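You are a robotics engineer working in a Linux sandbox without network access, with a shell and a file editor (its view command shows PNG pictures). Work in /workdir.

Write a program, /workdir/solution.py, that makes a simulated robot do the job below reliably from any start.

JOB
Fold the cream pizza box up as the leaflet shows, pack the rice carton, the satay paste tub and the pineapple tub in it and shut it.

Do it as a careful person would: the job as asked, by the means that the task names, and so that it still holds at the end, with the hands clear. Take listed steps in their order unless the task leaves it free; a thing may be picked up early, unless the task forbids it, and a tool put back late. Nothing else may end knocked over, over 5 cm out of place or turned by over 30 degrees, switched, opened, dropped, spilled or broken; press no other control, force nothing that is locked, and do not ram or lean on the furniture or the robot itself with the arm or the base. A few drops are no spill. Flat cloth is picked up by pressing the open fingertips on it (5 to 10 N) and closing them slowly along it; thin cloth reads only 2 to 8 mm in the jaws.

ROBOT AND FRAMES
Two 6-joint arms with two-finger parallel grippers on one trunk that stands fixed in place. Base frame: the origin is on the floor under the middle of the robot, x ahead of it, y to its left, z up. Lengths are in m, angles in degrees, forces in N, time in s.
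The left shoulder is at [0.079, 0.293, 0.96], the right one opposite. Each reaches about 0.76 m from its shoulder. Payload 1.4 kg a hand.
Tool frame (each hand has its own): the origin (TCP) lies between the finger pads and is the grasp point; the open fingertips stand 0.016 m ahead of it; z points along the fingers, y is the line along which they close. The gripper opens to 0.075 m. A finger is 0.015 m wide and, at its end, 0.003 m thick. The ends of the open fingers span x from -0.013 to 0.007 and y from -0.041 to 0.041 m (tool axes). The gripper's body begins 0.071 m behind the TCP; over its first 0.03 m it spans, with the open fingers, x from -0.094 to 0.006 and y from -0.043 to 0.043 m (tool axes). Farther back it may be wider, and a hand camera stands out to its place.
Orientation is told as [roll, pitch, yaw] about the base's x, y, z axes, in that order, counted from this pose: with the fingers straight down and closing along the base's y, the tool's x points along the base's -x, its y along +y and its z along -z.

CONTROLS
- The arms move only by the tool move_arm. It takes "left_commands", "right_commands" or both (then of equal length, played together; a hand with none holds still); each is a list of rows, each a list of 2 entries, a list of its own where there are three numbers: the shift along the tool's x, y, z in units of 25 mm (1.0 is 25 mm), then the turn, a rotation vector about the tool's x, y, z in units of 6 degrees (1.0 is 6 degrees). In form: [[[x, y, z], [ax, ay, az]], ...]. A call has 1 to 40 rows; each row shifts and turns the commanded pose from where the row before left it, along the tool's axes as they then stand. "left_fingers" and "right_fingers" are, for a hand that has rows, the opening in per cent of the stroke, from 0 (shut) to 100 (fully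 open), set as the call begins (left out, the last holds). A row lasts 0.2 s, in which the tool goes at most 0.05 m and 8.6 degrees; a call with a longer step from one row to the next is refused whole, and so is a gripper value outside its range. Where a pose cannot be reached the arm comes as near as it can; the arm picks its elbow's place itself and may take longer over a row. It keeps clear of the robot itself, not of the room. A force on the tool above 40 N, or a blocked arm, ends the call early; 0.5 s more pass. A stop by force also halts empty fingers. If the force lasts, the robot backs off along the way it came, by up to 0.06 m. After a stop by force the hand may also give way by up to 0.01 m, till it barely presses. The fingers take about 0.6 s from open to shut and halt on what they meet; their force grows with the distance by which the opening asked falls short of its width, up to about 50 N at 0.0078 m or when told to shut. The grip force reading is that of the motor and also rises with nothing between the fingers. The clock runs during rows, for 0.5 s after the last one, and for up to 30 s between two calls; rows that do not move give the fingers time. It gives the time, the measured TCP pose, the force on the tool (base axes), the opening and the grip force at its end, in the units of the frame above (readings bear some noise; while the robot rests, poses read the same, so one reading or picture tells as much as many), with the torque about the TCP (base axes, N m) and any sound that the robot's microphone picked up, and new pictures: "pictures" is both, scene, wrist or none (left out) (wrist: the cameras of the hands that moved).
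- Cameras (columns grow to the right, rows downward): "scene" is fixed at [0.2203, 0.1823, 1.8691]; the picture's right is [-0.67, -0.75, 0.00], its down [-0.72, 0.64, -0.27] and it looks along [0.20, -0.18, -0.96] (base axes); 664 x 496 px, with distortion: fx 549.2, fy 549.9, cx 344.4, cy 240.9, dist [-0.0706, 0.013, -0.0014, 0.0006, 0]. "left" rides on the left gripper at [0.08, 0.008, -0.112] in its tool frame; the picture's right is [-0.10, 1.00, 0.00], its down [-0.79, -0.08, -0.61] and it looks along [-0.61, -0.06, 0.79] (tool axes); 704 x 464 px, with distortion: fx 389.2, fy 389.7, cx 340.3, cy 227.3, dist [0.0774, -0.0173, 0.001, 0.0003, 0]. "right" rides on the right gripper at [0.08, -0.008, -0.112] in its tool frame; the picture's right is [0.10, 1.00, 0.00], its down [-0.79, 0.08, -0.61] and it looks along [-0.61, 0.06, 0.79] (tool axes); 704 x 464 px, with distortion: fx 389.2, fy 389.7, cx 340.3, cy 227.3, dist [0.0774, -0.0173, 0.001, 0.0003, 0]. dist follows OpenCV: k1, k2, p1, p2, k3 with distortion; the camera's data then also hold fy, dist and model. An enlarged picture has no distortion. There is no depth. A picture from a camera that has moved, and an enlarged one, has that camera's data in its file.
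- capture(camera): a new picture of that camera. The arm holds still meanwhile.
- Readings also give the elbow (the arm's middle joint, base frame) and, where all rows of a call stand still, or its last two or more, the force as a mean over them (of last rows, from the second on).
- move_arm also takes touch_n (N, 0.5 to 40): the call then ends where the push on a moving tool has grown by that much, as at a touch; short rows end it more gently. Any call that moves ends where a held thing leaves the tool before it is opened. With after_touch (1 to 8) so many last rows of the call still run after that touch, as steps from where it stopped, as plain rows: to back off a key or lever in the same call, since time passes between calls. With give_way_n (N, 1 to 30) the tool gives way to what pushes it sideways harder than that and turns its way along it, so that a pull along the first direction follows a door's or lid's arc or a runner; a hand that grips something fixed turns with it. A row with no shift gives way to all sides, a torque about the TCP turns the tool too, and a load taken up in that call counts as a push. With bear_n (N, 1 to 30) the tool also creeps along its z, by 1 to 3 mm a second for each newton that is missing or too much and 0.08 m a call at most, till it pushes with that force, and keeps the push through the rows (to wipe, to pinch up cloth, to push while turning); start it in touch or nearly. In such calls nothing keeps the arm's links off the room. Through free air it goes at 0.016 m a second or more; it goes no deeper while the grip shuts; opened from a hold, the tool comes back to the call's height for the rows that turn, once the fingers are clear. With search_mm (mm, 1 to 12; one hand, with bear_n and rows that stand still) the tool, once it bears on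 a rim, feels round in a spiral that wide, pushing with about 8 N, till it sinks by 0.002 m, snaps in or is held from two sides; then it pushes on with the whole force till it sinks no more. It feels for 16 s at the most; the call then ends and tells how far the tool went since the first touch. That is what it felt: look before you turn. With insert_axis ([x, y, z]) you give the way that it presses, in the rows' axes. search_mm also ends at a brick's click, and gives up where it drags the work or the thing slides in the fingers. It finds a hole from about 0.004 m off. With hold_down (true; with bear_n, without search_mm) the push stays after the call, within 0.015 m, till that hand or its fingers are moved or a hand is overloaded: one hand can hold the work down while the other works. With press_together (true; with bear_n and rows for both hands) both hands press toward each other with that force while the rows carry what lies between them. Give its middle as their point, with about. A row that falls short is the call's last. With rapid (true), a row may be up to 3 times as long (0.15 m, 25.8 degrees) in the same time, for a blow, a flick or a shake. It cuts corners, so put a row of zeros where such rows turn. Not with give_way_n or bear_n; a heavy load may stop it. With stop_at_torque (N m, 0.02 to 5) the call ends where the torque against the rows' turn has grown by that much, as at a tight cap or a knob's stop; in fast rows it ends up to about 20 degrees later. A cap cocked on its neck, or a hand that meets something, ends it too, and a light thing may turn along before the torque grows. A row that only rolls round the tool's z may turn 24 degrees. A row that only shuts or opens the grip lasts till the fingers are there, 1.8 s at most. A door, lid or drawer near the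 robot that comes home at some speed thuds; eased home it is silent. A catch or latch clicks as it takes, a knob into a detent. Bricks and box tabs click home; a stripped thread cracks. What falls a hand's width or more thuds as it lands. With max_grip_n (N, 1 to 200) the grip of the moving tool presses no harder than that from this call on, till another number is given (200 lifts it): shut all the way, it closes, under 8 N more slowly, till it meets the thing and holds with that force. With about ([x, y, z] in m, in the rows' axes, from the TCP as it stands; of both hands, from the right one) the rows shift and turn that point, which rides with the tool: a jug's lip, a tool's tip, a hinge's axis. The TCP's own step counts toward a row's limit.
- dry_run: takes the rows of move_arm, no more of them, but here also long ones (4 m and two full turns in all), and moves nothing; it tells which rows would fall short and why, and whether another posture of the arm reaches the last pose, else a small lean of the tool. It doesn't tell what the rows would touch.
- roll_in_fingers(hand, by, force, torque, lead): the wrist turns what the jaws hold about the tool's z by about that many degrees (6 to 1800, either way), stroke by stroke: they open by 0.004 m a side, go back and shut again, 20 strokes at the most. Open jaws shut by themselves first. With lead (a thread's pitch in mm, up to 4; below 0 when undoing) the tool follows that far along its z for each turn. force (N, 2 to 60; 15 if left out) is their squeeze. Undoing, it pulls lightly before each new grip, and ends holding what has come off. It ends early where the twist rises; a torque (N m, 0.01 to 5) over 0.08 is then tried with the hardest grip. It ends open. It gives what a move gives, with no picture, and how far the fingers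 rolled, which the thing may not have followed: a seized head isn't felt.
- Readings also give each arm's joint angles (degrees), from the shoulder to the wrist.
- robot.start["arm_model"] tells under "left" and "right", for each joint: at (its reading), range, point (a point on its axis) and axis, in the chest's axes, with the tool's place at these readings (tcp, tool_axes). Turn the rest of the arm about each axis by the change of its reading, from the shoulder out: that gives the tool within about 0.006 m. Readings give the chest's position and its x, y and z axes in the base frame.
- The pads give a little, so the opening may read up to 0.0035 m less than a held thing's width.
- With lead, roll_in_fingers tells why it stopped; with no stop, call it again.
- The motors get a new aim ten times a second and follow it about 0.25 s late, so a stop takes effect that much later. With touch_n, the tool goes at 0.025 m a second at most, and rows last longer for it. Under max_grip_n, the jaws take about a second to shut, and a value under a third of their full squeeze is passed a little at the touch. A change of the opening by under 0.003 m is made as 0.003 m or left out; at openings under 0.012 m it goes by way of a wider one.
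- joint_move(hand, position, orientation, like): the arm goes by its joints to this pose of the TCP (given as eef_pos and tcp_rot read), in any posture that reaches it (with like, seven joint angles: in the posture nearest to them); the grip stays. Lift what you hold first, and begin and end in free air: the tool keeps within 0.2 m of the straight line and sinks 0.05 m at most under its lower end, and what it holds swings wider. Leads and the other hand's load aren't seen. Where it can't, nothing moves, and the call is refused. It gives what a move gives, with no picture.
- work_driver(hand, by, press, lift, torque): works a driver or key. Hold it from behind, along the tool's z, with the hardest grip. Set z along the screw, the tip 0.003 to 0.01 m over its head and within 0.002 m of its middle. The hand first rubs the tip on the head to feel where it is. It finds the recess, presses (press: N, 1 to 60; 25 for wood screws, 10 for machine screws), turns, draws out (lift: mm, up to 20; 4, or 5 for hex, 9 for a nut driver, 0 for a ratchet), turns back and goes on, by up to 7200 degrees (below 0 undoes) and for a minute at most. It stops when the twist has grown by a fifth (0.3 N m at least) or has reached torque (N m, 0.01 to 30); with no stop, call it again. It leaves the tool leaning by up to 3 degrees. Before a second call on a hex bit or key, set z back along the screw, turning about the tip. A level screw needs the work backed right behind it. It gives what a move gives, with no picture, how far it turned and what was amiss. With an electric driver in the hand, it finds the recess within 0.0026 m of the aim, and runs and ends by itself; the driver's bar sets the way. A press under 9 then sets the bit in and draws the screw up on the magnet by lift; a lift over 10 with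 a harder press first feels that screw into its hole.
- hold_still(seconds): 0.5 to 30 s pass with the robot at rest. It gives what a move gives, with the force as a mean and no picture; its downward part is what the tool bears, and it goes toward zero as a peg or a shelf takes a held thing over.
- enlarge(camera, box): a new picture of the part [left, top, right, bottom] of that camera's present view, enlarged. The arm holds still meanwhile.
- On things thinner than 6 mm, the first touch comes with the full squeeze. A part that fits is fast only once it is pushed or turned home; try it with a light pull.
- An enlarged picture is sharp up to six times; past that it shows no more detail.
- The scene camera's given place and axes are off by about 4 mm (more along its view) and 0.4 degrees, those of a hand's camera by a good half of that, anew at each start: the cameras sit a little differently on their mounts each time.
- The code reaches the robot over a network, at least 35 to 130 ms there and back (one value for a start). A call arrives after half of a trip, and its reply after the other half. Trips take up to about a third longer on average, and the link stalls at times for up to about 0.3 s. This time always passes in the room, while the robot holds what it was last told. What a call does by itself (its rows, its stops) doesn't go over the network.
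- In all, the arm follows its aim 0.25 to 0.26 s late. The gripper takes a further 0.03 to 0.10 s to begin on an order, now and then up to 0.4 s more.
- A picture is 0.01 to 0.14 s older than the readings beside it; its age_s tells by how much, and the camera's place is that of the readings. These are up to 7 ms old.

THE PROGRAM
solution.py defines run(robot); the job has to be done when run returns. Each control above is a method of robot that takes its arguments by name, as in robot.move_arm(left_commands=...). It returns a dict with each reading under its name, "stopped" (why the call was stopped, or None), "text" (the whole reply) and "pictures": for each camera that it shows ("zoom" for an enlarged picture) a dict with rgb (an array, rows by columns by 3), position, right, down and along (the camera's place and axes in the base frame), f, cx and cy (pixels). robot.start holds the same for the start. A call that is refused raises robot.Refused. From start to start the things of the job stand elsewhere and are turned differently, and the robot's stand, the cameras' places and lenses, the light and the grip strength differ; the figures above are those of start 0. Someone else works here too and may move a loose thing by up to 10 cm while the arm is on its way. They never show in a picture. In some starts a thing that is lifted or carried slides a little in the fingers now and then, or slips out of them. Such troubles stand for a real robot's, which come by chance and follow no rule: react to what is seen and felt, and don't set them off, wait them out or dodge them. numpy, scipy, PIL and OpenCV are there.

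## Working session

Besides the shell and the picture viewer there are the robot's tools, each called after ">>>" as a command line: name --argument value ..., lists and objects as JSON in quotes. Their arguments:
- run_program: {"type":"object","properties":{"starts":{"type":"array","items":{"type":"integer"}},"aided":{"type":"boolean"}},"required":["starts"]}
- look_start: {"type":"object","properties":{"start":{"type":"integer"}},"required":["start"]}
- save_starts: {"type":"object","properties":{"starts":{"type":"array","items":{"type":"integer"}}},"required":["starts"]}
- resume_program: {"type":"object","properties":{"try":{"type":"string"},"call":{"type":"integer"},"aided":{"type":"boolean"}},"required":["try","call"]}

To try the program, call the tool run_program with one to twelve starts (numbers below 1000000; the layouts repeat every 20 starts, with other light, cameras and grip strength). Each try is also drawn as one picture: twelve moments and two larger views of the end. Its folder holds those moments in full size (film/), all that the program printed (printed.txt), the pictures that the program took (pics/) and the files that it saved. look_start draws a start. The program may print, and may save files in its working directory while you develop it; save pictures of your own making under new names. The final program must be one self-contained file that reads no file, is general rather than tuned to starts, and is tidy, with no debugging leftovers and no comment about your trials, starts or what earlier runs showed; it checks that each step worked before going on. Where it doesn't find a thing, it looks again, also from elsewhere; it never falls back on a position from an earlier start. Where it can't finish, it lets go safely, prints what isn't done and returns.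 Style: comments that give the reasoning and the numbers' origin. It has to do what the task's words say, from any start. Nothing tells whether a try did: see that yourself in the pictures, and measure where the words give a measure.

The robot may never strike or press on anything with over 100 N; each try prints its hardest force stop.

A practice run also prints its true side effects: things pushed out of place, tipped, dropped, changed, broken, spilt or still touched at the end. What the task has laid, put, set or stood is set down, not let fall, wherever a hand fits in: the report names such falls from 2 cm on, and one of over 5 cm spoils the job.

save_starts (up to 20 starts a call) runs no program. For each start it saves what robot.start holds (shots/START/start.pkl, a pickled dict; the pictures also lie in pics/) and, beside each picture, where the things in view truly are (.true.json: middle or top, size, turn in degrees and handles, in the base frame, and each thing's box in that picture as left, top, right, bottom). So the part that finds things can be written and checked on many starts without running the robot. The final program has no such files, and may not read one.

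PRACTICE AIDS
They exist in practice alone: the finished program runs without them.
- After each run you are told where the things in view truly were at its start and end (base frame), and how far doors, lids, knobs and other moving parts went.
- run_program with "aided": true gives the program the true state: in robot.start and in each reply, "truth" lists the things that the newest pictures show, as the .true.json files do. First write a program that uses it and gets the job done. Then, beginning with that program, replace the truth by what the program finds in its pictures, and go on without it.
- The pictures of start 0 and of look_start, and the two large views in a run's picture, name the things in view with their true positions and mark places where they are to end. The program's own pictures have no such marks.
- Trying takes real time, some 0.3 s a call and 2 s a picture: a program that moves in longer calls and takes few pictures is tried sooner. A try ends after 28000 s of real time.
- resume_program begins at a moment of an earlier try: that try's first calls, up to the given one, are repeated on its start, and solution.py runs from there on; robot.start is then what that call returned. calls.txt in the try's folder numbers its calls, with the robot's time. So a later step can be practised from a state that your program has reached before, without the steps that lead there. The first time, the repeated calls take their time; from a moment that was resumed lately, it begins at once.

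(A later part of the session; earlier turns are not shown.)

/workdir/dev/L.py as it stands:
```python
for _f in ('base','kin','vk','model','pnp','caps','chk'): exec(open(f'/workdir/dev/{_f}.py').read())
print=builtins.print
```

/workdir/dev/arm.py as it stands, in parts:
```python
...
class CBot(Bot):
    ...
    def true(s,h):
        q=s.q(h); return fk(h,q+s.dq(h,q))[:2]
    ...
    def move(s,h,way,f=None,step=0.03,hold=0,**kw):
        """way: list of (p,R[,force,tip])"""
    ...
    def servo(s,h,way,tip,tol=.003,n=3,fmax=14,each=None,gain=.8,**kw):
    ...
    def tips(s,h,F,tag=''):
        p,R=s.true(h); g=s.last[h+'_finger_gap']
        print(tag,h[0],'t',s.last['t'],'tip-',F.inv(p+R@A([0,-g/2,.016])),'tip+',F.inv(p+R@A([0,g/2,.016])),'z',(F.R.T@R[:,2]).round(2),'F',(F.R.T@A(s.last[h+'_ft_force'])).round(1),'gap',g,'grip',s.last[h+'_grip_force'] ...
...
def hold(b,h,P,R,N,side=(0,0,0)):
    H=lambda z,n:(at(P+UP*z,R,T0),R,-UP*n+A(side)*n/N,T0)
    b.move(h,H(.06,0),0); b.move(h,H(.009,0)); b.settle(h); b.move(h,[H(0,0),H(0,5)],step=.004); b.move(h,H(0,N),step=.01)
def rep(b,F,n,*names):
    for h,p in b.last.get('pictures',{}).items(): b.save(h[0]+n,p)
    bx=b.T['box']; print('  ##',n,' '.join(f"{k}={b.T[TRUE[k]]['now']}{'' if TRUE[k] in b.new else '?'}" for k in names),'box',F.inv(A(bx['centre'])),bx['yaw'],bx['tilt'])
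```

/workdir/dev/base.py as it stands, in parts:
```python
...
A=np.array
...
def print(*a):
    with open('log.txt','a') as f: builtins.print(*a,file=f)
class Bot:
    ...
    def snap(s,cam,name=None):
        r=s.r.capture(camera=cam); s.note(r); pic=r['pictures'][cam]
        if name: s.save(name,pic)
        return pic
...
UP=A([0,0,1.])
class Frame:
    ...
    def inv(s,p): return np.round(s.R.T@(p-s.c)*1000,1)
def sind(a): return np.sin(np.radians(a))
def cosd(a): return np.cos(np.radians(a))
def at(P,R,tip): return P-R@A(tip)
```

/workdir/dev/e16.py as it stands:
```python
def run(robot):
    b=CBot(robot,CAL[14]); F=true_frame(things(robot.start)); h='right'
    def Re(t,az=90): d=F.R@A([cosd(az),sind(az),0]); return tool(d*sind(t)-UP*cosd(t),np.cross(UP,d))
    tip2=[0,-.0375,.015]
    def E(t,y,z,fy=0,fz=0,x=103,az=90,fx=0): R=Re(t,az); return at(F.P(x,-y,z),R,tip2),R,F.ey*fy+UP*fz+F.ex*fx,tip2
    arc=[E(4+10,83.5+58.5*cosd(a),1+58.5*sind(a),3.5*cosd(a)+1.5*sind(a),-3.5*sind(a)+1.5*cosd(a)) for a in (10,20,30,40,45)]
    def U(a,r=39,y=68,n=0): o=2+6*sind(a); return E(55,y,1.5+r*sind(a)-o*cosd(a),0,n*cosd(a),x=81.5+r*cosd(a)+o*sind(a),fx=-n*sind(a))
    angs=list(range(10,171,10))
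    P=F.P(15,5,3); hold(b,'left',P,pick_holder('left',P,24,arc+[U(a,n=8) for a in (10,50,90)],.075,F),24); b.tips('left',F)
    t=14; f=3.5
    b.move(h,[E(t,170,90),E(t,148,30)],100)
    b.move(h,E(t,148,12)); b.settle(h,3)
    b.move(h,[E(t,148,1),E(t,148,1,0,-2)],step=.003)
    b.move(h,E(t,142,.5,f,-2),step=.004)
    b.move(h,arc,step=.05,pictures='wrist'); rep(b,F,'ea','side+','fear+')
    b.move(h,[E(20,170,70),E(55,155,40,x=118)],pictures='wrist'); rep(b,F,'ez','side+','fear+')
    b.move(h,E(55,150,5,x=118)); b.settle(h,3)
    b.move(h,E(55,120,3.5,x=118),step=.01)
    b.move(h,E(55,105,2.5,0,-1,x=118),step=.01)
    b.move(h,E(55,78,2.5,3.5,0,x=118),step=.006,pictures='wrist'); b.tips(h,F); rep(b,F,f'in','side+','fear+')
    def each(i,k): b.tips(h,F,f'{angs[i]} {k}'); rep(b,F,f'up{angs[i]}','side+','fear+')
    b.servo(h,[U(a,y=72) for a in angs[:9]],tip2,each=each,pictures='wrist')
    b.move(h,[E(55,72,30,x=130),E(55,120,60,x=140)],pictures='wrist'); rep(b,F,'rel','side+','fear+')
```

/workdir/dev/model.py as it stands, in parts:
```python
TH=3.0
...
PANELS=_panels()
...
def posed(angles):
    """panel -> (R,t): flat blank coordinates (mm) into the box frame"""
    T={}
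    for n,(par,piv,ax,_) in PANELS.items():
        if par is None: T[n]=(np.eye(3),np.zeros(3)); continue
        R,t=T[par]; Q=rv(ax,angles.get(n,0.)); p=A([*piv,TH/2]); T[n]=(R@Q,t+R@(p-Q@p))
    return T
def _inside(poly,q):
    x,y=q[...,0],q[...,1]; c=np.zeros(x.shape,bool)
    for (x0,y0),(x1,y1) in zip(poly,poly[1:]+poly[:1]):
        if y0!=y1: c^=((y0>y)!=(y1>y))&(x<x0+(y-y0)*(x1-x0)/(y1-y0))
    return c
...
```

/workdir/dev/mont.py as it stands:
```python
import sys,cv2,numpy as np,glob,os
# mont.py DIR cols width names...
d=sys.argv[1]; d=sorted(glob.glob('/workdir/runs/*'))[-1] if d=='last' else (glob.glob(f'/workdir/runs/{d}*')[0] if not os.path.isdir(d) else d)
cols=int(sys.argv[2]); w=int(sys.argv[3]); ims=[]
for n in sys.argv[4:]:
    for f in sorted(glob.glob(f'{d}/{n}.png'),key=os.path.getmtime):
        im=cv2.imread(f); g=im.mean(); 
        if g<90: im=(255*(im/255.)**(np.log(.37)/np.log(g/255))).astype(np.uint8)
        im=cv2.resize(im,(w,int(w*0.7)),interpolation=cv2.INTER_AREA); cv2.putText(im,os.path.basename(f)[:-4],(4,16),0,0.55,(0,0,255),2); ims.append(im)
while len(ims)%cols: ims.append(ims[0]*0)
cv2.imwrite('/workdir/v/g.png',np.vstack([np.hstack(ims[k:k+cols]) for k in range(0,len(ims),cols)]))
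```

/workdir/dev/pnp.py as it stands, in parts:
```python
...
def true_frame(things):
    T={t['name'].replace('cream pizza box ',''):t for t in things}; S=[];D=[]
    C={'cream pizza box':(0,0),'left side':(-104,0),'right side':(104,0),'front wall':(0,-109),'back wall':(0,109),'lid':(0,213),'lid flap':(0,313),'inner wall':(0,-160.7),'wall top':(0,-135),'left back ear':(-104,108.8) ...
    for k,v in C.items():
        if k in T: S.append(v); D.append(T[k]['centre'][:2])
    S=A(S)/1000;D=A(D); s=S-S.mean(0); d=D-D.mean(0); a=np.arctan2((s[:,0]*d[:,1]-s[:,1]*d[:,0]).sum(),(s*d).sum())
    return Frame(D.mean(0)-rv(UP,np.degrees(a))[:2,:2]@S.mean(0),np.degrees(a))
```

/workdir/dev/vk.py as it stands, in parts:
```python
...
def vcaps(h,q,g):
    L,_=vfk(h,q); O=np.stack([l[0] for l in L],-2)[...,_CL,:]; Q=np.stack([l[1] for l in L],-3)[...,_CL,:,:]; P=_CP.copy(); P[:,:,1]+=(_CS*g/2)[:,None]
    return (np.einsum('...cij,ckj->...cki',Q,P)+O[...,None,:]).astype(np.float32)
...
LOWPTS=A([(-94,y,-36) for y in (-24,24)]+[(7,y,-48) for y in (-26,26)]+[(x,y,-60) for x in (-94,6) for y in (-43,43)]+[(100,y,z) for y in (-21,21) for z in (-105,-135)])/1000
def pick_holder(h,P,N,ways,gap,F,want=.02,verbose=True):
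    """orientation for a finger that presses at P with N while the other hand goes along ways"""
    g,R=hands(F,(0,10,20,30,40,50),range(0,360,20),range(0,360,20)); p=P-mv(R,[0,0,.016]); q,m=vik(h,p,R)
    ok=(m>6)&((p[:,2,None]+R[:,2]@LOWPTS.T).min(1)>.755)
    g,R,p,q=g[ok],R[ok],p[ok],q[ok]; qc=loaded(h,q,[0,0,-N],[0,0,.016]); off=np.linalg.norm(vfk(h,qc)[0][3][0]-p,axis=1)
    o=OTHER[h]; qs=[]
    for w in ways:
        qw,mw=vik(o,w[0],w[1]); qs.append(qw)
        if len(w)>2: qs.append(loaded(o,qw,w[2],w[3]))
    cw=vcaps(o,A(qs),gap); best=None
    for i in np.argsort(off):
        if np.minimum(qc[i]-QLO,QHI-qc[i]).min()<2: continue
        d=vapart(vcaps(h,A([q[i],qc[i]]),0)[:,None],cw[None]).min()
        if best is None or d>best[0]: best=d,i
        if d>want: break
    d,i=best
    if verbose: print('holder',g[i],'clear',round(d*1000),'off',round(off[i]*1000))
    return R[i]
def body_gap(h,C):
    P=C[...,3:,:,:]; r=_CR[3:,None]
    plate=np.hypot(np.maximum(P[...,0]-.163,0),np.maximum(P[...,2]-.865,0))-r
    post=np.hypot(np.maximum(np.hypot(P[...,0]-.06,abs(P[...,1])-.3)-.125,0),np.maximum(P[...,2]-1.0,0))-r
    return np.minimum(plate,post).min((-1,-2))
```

```bash
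cd /workdir
cat dev/top.py; ls v; python3 - <<'EOF'
import json,glob
f=sorted(glob.glob('/workdir/shots/4/pics/*true.json'))
t=json.load(open(f[-1])); print(f); print(str(t)[:1500])
EOF
```

```text
import sys; sys.path.insert(0,'/workdir/dev')
from base import *
ims=[]
for i in range(20):
    p=pickle.load(open(f'/workdir/shots/{i}/start.pkl','rb'))['pictures']['scene']
    Y,X=np.meshgrid(np.arange(0.7,-0.55,-1/320),np.arange(0.95,0.0,-1/320))
    uv=project(p,np.stack([X,Y,X*0+0.74],-1)).astype(np.float32)
    im=cv2.remap(p['rgb'][...,::-1].copy(),uv[...,0],uv[...,1],cv2.INTER_LINEAR)
    for x in (0.2,0.4,0.6): cv2.line(im,(0,int((0.95-x)*320)),(400,int((0.95-x)*320)),(255,255,0))
    for y in (-0.3,0,0.3): cv2.line(im,(int((0.7-y)*320),0),(int((0.7-y)*320),400),(255,255,0))
    cv2.putText(im,str(i),(5,25),0,0.8,(0,0,255),2); ims.append(im)
cv2.imwrite('/workdir/v/top.png',np.vstack([np.hstack(ims[k:k+5]) for k in range(0,20,5)]))
blank.png
f0.png
f1.png
f10.png
f11.png
f12.png
f13.png
f14.png
f15.png
f16.png
f17.png
f18.png
f19.png
f2.png
f20.png
f21.png
f22.png
f23.png
f24.png
f25.png
f26.png
f27.png
f28.png
f29.png
f3.png
f30.png
f31.png
f32.png
f33.png
f34.png
f35.png
f36.png
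f37.png
f38.png
f39.png
f4.png
f40.png
f41.png
f42.png
f43.png
f5.png
f6.png
f7.png
f8.png
f9.png
g.png
leaf.png
m0.png
m12.png
m18.png
m6.png
top.png
['/workdir/shots/4/pics/000_left.true.json', '/workdir/shots/4/pics/000_right.true.json', '/workdir/shots/4/pics/000_scene.true.json']
{'time_s': 0.0, 'things': [{'name': 'cream pizza box', 'centre': [0.346, 0.159, 0.742], 'size': [0.163, 0.173, 0.003], 'yaw': -25.0, 'tilt': 0, 'foot_top_z': [0.74, 0.743], 'box': [320, 189, 431, 250]}, {'name': 'rice carton', 'centre': [0.408, -0.165, 0.764], 'size': [0.11, 0.05, 0.03], 'yaw': -75.0, 'tilt': 0, 'foot_top_z': [0.749, 0.779], 'box': [455, 286, 544, 365]}, {'name': 'cream pizza box inside', 'top': [0.346, 0.16, 0.743], 'size': [0.136, 0.136], 'yaw': -25.0}, {'name': 'satay paste tub', 'centre': [0.241, -0.21, 0.765], 'size': [0.052, 0.052, 0.033], 'yaw': -75.0, 'tilt': 0, 'foot_top_z': [0.749, 0.782], 'box': [360, 344, 405, 394]}, {'name': 'pineapple tub', 'centre': [0.323, -0.188, 0.765], 'size': [0.052, 0.052, 0.033], 'yaw': -75.0, 'tilt': 0, 'foot_top_z': [0.749, 0.782], 'box': [420, 321, 465, 368]}, {'name': 'cream pizza box front wall', 'centre': [0.3, 0.059, 0.742], 'moves': 'turns', 'axis': [-0.91, 0.41, 0.0], 'pivot': [0.31, 0.08, 0.742], 'now': -0.0, 'shut_open': [90.0, 0.0], 'box': [313, 239, 423, 268]}, {'name': 'cream pizza box wall top', 'centre': [0.29, 0.036, 0.742], 'moves': 'turns', 'axis': [-0.91, 0.41, 0.0], 'pivot': [0.291, 0.039, 0.742], 'now': 0.0, 'shut_open': [90.0, 0.0], 'box': [314, 255, 418, 269]}, {'name': 'cream pizza box inner wall', 'centre': [0.279, 0.013, 0.742], 'handles': [[0.273, 0.0, 0.741]], 'moves': 'turns', 'axis': [-0.91, 0.41, 0.0], 'pivot': [0.288, 0.033, 0.742], 'now': 0.0, 'shut_open': [90.0, 0.0], 'box': [309, 257, 
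```

View /workdir/v/top.png

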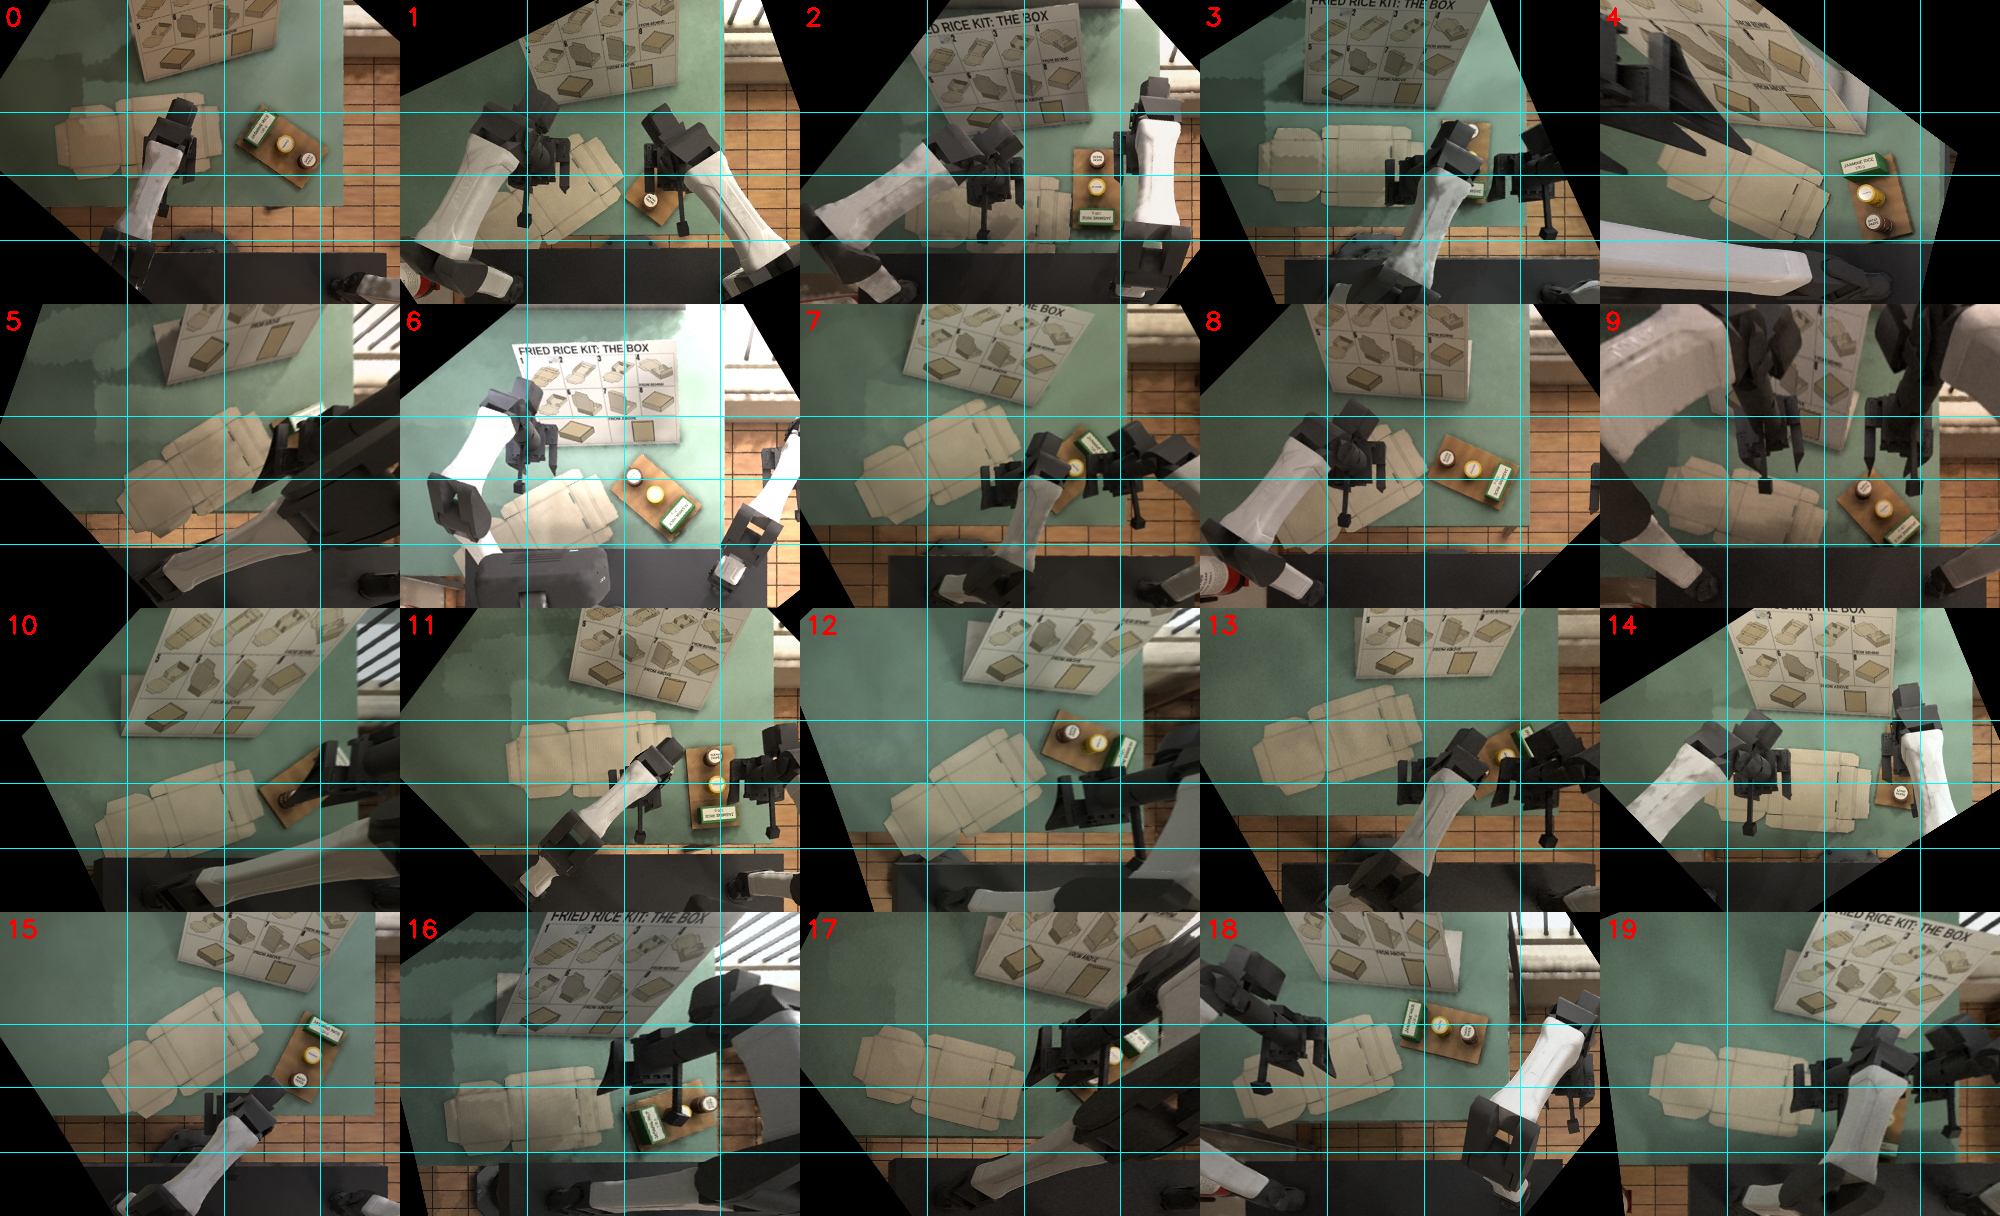

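```bash
cd /workdir; python3 - <<'EOF'
exec(open('/workdir/dev/L.py').read())
import json,glob
T={}
for f in glob.glob('/workdir/shots/11/pics/*true.json'):
    for t in json.load(open(f))['things']: T[t['name']]=t
F=true_frame(list(T.values()))
for k,t in T.items(): print(k,[F.inv(A(h)) for h in t.get('handles',[])],F.inv(A(t['pivot'])) if 'pivot' in t else '',[x for x in t if x not in('name','centre','box','handles','pivot','axis','now','moves','shut_open')])
EOF
cat >> dev/vk.py <<'EOF'
from scipy.spatial import ConvexHull
def _planes(v):
    e=ConvexHull(A(v,float)/1000).equations; return np.unique(e.round(6),axis=0).astype(np.float32)
def _box(x,y,z): return [(a,b,c) for a in x for b in y for c in z]
FINGER=[(6,0,16),(-6,0,16),(6,3,16),(-6,3,16),(7,0,-52),(7,25,-52),(-94,0,-35),(-94,0,-52),(-94,20,-35),(-94,25,-52)]
_FING=_planes(FINGER); _REST=[_planes(_box((-94,6),(-43,43),(-55,-101))),_planes(_box((-76,-12),(-32,32),(-101,-200))),_planes(_box((68,102),(-22,22),(-100,-138))),_planes(_box((-20,70),(-9,9),(-114,-142)))]
def hand_gap(p,R,gap,pts,skip=None):
    """least distance of the points to the hand, for each pose"""
    X=np.einsum('...ji,...mj->...mi',R,pts-p[...,None,:]).astype(np.float32); d=lambda E,X:(X@E[:,:3].T+E[:,3]).max(-1)
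    Y=X.copy(); Y[...,1]=abs(Y[...,1])-gap/2; f=d(_FING,Y)
    if skip is not None: f=np.where(np.linalg.norm(X-A(skip[0],np.float32),axis=-1)<skip[1],1,f)
    return np.min([f]+[d(E,X) for E in _REST],0).min(-1)
EOF
cat >> dev/model.py <<'EOF'
def _grid(poly,step=8.):
    v=A(poly,float); lo,hi=v.min(0),v.max(0)
    g=np.stack(np.meshgrid(np.arange(lo[0]+step/2,hi[0],step),np.arange(lo[1]+step/2,hi[1],step)),-1).reshape(-1,2)
    e=[a+(b-a)*t for a,b in zip(v,np.roll(v,-1,0)) for t in np.linspace(0,1,int(np.linalg.norm(b-a)/4)+1,endpoint=False)]
    q=np.r_[g[_inside(poly,g)],e]; return np.c_[q,np.full(len(q),TH/2)]
GRID={n:_grid(P[3]) for n,P in PANELS.items()}
def cloud(F,angles,names=None):
    return F.c+np.vstack([GRID[n]@Q.T+t for n,(Q,t) in posed(angles).items() if names is None or n in names])@F.R.T/1000
EOF
python3 - <<'EOF'
s=open('/workdir/dev/vk.py').read()
s=s.replace("def pick_holder(h,P,N,ways,gap,F,want=.02,verbose=True):","def pick_holder(h,P,N,ways,gap,F,want=.02,verbose=True,pts=None):")
s=s.replace("<2: continue\n","<2 or body_gap(h,vcaps(h,A([q[i],qc[i]]),0)).min()<0: continue\n        if pts is not None and hand_gap(p[i],R[i],0,pts)<.006: continue\n")
open('/workdir/dev/vk.py','w').write(s)
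s=open('/workdir/dev/e16.py').read()
s=s[:s.index("    def each")]
s=s.replace("    P=F.P(15,5,3); hold(b,'left',P,pick_holder('left',P,24,arc+[U(a,n=8) for a in (10,50,90)],.075,F),24); b.tips('left',F)","""    RP=Re(45); tp=[.006,0,.015]
    def S(a,n=0):
        r=np.interp(a,[0,60,100,180],[32,32,37,39]); x=max(r*cosd(a),47*cosd(a))+3*sind(a); return at(F.P(81.5+x,-35,max(5,1.5+r*sind(a)-3*cosd(a))),RP,tp),RP,n*(UP*cosd(a)-F.ex*sind(a)),tp
    P=F.P(5,10,3); hold(b,'left',P,pick_holder('left',P,24,arc+[U(a,n=8) for a in (10,50)]+[S(a,7) for a in (60,90,120,150,170)],.02,F,pts=np.vstack([cloud(F,{'side+':a},['side+','bear+','fear+']) for a in (90,120,150,175)])),24); b.tips('left',F)""")
s+="""    def each(i,k): b.tips(h,F,f'{i} {k}'); rep(b,F,f'{b.last["t"]:.0f}','side+','fear+')
    b.servo(h,[U(a,y=72) for a in angs[:4]],tip2,each=each,pictures='wrist')
    def rel(tag):
        b.move(h,[E(55,62,10,x=140)] if tag=='rel' else [S(a) for a in range(int(top),19,-20)]+[(S(0)[0]+F.ex*.012,RP)],pictures='wrist'); rep(b,F,tag,'side+','fear+')
    rel('rel'); b.move(h,(S(0)[0]+F.ex*.015+UP*.01,RP),0)
    for top,wait in ((85,0),(85,60),(170,0)):
        b.servo(h,[S(a) for a in list(range(35,top,12))+[top]],tp,each=each,pictures='wrist')
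        if wait: robot.hold_still(seconds=30); robot.hold_still(seconds=30); b.snap(h); each(0,0)
        rel(f'rel{top}_{wait}')
"""
open('/workdir/dev/e17.py','w').write(s)
EOF
dev/mk e17
```

```text
cream pizza box []  ['size', 'yaw', 'tilt', 'foot_top_z']
rice carton []  ['size', 'yaw', 'tilt', 'foot_top_z']
cream pizza box inside []  ['top', 'size', 'yaw']
satay paste tub []  ['size', 'yaw', 'tilt', 'foot_top_z']
pineapple tub []  ['size', 'yaw', 'tilt', 'foot_top_z']
cream pizza box left side [] [-82.   0.   2.] []
rice kit board []  ['size', 'yaw', 'tilt', 'foot_top_z']
cream pizza box left back ear [array([-94.6, 127.7,   2. ])] [-104.6   83.4    2. ] []
cream pizza box left front ear [array([ -95. , -134.4,    2. ])] [-104.5  -83.3    2. ] []
cream pizza box back wall [] [ 0.1 87.   2. ] []
cream pizza box left lid wing [array([-105.9,  226.1,    1. ])] [-76.9 213.4   1. ] []
cream pizza box front wall [] [ -0.4 -86.6   2. ] []
cream pizza box wall top [] [  -0.4 -131.8    2. ] []
cream pizza box inner wall [array([  -0.3, -175. ,    1. ])] [  -0.  -138.8    2. ] []
cream pizza box lid [] [  0.  131.2   1. ] []
cream pizza box right side [] [81.7  0.4  2. ] []
```

>>> run_program --starts '[14]' --aided true

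```text
start 14: the program ran to its end; ended at 149 s after 81 calls; force stops 0; side effects: kit box is still touched; picture: runs/034_start14/film.png
truly, at the start (base frame, m): cream pizza box middle [0.385, 0.036, 0.742], turned -4.0 degrees; rice carton middle [0.541, -0.269, 0.764], turned -99.0 degrees; cream pizza box inside top [0.385, 0.038, 0.743], turned -4.0 degrees; satay paste tub middle [0.37, -0.243, 0.765], turned -99.0 degrees; pineapple tub middle [0.454, -0.256, 0.765], turned -99.0 degrees; cream pizza box left side middle [0.281, 0.043, 0.742], turned to -0.0 degrees (shut 90.0, open 0.0); cream pizza box left back ear middle [0.288, 0.151, 0.742], turned to -0.0 degrees (shut 90.0, open 0.0); rice kit board middle [0.454, -0.256, 0.744], turned -99.0 degrees; cream pizza box back wall middle [0.392, 0.145, 0.742], turned to -0.0 degrees (shut 90.0, open 0.0); cream pizza box inner wall middle [0.374, -0.124, 0.742], turned to 0.0 degrees (shut 90.0, open 0.0); cream pizza box wall top middle [0.376, -0.099, 0.742], turned to 0.0 degrees (shut 90.0, open 0.0); cream pizza box left front ear middle [0.274, -0.069, 0.742], turned to -0.0 degrees (shut 90.0, open 0.0); cream pizza box front wall middle [0.377, -0.073, 0.742], turned to -0.0 degrees (shut 90.0, open 0.0); cream pizza box right side middle [0.489, 0.029, 0.742], turned to -0.0 degrees (shut 90.0, open 0.0); cream pizza box left lid wing middle [0.305, 0.258, 0.741], turned to 0.0 degrees (shut 90.0, open 0.0); cream pizza box right back ear middle [0.496, 0.137, 0.742], turned to -0.0 degrees (shut 90.0, open 0.0)
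truly, at the end (base frame, m): cream pizza box middle [0.387, 0.038, 0.741], turned -2.0 degrees; rice carton middle [0.541, -0.269, 0.764], turned -99.0 degrees; cream pizza box inside top [0.387, 0.04, 0.743], turned -2.0 degrees; satay paste tub middle [0.37, -0.243, 0.765], turned -99.0 degrees; pineapple tub middle [0.454, -0.256, 0.765], turned -99.0 degrees; cream pizza box right side middle [0.49, 0.034, 0.747], turned to 14.5 degrees (shut 90.0, open 0.0); cream pizza box right front ear middle [0.483, -0.076, 0.756], turned to 19.7 degrees (shut 90.0, open 0.0); cream pizza box back wall middle [0.391, 0.147, 0.742], turned to 0.2 degrees (shut 90.0, open 0.0); cream pizza box left side middle [0.283, 0.042, 0.742], turned to 0.1 degrees (shut 90.0, open 0.0); cream pizza box front wall middle [0.383, -0.071, 0.742], turned to 0.0 degrees (shut 90.0, open 0.0); cream pizza box right back ear middle [0.494, 0.143, 0.747], turned to 0.1 degrees (shut 90.0, open 0.0); cream pizza box left back ear middle [0.287, 0.151, 0.742], turned to 0.1 degrees (shut 90.0, open 0.0); cream pizza box wall top middle [0.382, -0.097, 0.742], turned to -0.0 degrees (shut 90.0, open 0.0); cream pizza box left front ear middle [0.279, -0.069, 0.742], turned to -0.0 degrees (shut 90.0, open 0.0); cream pizza box inner wall middle [0.381, -0.122, 0.742], turned to -0.0 degrees (shut 90.0, open 0.0); cream pizza box lid middle [0.395, 0.251, 0.742], turned to -0.2 degrees (shut 90.0, open 0.0)
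truly, parts that move: cream pizza box left side turns from 90 (shut) to 0 (open) degrees: -0 at the start, -0 to 0.1 on the way, 0.1 at the end; cream pizza box left back ear turns from 90 (shut) to 0 (open) degrees: -0 at the start, -0 to 0.1 on the way, 0.1 at the end; cream pizza box back wall turns from 90 (shut) to 0 (open) degrees: -0 at the start, -0 to 0.2 on the way, 0.2 at the end; cream pizza box inner wall turns from 90 (shut) to 0 (open) degrees: 0 at the start, 0 to 0 on the way, -0 at the end; cream pizza box wall top turns from 90 (shut) to 0 (open) degrees: 0 at the start, 0 to 0 on the way, -0 at the end; cream pizza box left front ear turns from 90 (shut) to 0 (open) degrees: -0 at the start, -0 to -0 on the way, -0 at the end; cream pizza box front wall turns from 90 (shut) to 0 (open) degrees: -0 at the start, -0 to 0.1 on the way, 0 at the end; cream pizza box right side turns from 90 (shut) to 0 (open) degrees: -0 at the start, -0 to 46.3 on the way, 14.5 at the end
```

```bash
cd /workdir; dev/lg | sed 's/tip- \[[^]]*\] //; s/z \[[^]]*\] //; s/gap.*//' | paste - - | cut -c1-170; python3 dev/mont.py last 6 300 'r*'
```

```text
holder [30. 60. 60.] clear 25 off 79	 l t 11.9 tip+ [ 2.  13.6  2. ] F [ 0.7  0.9 26.5] 
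  ## ea side+=0.0 fear+=46.4 box [0.1 0.2 1. ] -4.0 0	  ## ez side+=0.1 fear+=18.6 box [0.1 0.2 1. ] -4.0 0
 r t 34.0 tip+ [114.7 -39.1  61.2] F [-2.1 -5.1  1.1] 	  ## in side+=2.6 fear+=35.2 box [0.1 0.2 1. ] -4.0 0
0 2 r t 36.7 tip+ [121.  -28.2  61.6] F [-0.9 -5.4 -2. ] 	  ## 37 side+=7.1 fear+=37.1 box [2.  2.3 1. ] -2.0 0
1 2 r t 39.3 tip+ [119.7 -27.8  64.5] F [ 3.  -3.5 -6.2] 	  ## 39 side+=11.0 fear+=37.8 box [2.  2.3 1. ] -2.0 0
2 2 r t 41.8 tip+ [117.9 -28.7  73.5] F [ 3.3 -1.6 -7.9] 	  ## 42 side+=26.9 fear+=35.9 box [2.  2.3 1. ] -2.0 0
3 1 r t 43.7 tip+ [115.5 -29.3  84.9] F [ 5.6 -2.8 -8.3] 	  ## 44 side+=46.3 fear+=28.6 box [2.  2.3 1. ] -2.0 0
  ## rel side+=19.9 fear+=19.8 box [2.  2.3 1. ] -2.0 0	0 2 r t 49.2 tip+ [129.9 -34.9  17.8] F [1.8 0.1 0. ] 
  ## 49 side+=20.4 fear+=19.8 box [1.9 3.3 1. ] -2.0 0	1 2 r t 51.8 tip+ [119.9 -34.   21. ] F [-1.1 -0.3 -0.7] 
  ## 52 side+=20.4 fear+=19.8 box [1.9 3.3 1. ] -2.0 0	2 1 r t 53.5 tip+ [114.1 -34.   26.8] F [ 2.1 -0.8 -0.9] 
  ## 54 side+=20.4 fear+=19.8 box [1.9 3.3 1. ] -2.0 0	3 0 r t 54.3 tip+ [105.7 -34.   31. ] F [ 2.9  0.9 -0.5] 
  ## 54 side+=20.4 fear+=19.8 box [1.9 3.3 1. ] -2.0 0	4 0 r t 55.2 tip+ [ 96.  -34.6  36.8] F [ 3.7  1.7 -1. ] 
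  ## 55 side+=20.4 fear+=19.8 box [1.9 3.3 1. ] -2.0 0	5 0 r t 56.0 tip+ [ 94.1 -33.5  35.7] F [ 0.3 -0.6 -0.2] 
  ## 56 side+=20.4 fear+=19.8 box [1.9 3.3 1. ] -2.0 0	  ## rel85_0 side+=14.4 fear+=19.8 box [1.9 3.3 1. ] -2.0 0
0 2 r t 60.8 tip+ [131.  -34.8  15.9] F [ 2.2  0.6 -1.7] 	  ## 61 side+=26.2 fear+=19.8 box [2.  2.3 1. ] -2.0 0
1 2 r t 63.5 tip+ [118.7 -33.5  22.1] F [-2.9 -1.   0.2] 	  ## 64 side+=19.8 fear+=19.8 box [2.  2.3 1. ] -2.0 0
2 0 r t 64.4 tip+ [114.7 -34.2  24.8] F [1.9 0.8 0.2] 	  ## 64 side+=19.8 fear+=19.8 box [2.  2.3 1. ] -2.0 0
3 0 r t 65.2 tip+ [105.8 -33.2  31.9] F [ 4.5  0.9 -0.5] 	  ## 65 side+=19.8 fear+=19.8 box [2.  2.3 1. ] -2.0 0
4 0 r t 66.1 tip+ [ 95.8 -34.5  35.6] F [ 2.1 -0.3  0.8] 	  ## 66 side+=19.8 fear+=19.8 box [2.  2.3 1. ] -2.0 0
5 0 r t 67.0 tip+ [ 94.2 -34.2  34.5] F [ 0.8 -0.3  0.1] 	  ## 67 side+=19.8 fear+=19.8 box [2.  2.3 1. ] -2.0 0
0 0 r t 67.0 tip+ [ 94.2 -34.2  34.5] F [ 0.8 -0.3  0.1] 	  ## 67 side+=19.8 fear+=19.7 box [2.  2.3 1. ] -2.0 0
  ## rel85_60 side+=14.5 fear+=19.7 box [2.  2.3 1. ] -2.0 0	0 2 r t 132.6 tip+ [131.  -35.4  18. ] F [ 4.  -0.2 -0.5] 
  ## 133 side+=20.5 fear+=19.7 box [2.  2.3 1. ] -2.0 0	1 2 r t 135.1 tip+ [123.2 -33.4  26.1] F [1.  0.5 0. ] 
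  ## 135 side+=19.4 fear+=19.7 box [2.  2.3 1. ] -2.0 0	2 1 r t 136.8 tip+ [113.8 -35.   25.2] F [ 0.4  0.6 -0.1] 
  ## 137 side+=19.4 fear+=19.7 box [2.  2.3 1. ] -2.0 0	3 0 r t 137.7 tip+ [107.6 -34.3  32.7] F [ 3.   0.9 -1.4] 
  ## 138 side+=19.4 fear+=19.7 box [2.  2.3 1. ] -2.0 0	4 0 r t 138.5 tip+ [ 96.8 -34.2  35. ] F [ 2.6  0.5 -0.2] 
  ## 138 side+=19.4 fear+=19.7 box [2.  2.3 1. ] -2.0 0	5 0 r t 139.4 tip+ [ 86.7 -35.   37.1] F [ 1.6  0.2 -0.9] 
  ## 139 side+=19.4 fear+=19.7 box [2.  2.3 1. ] -2.0 0	6 0 r t 140.3 tip+ [ 80.3 -35.   37.2] F [ 2.9  1.3 -1.2] 
  ## 140 side+=19.4 fear+=19.7 box [2.  2.3 1. ] -2.0 0	7 0 r t 141.1 tip+ [ 70.3 -33.7  35. ] F [ 0.   0.  -1.3] 
  ## 141 side+=19.4 fear+=19.7 box [2.  2.3 1. ] -2.0 0	8 0 r t 142.0 tip+ [ 65.9 -33.8  32.4] F [ 0.9 -0.5  0.8] 
  ## 142 side+=19.4 fear+=19.7 box [2.  2.3 1. ] -2.0 0	9 0 r t 142.8 tip+ [ 59.3 -35.   25. ] F [ 0.5 -0.4  0.3] 
  ## 143 side+=19.4 fear+=19.7 box [2.  2.3 1. ] -2.0 0	10 0 r t 143.7 tip+ [ 53.4 -33.3  21.1] F [ 0.5  1.2 -1.2] 
  ## 144 side+=19.4 fear+=19.7 box [2.  2.3 1. ] -2.0 0	11 1 r t 145.6 tip+ [ 50.  -33.3  12.6] F [-2.5 -1.2  0.9] 
  ## 146 side+=19.4 fear+=19.7 box [2.  2.3 1. ] -2.0 0	12 0 r t 146.7 tip+ [ 49.1 -34.1  10. ] F [-2.6 -0.4  0.6] 
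  ## 147 side+=19.4 fear+=19.7 box [2.  2.3 1. ] -2.0 0	  ## rel170_0 side+=14.5 fear+=19.7 box [2.  2.3 1. ] -2.0 0
```

```bash
cd /workdir; ls dev; wc -l dev/*.py
```

```text
L.py
arm.py
base.py
caps.pkl
caps.py
chk.py
dump.py
e1.py
e10.py
e11.py
e12.py
e13.py
e14.py
e15.py
e16.py
e17.py
e2.py
e3.py
e4.py
e5.py
e6.py
e7.py
e8.py
e9.py
kin.py
lg
mk
model.py
mont.py
pnp.py
rect.py
rect2.py
top.py
vk.py
    2 dev/L.py
   61 dev/arm.py
  101 dev/base.py
   10 dev/caps.py
   55 dev/chk.py
    7 dev/dump.py
   15 dev/e1.py
   15 dev/e10.py
   20 dev/e11.py
   17 dev/e12.py
   30 dev/e13.py
   23 dev/e14.py
   12 dev/e15.py
   23 dev/e16.py
   32 dev/e17.py
   28 dev/e2.py
   36 dev/e3.py
   19 dev/e4.py
   19 dev/e5.py
   21 dev/e6.py
   18 dev/e7.py
   27 dev/e8.py
   17 dev/e9.py
   42 dev/kin.py
   52 dev/model.py
   11 dev/mont.py
   49 dev/pnp.py
   21 dev/rect.py
   21 dev/rect2.py
   12 dev/top.py
   86 dev/vk.py
  902 total
```

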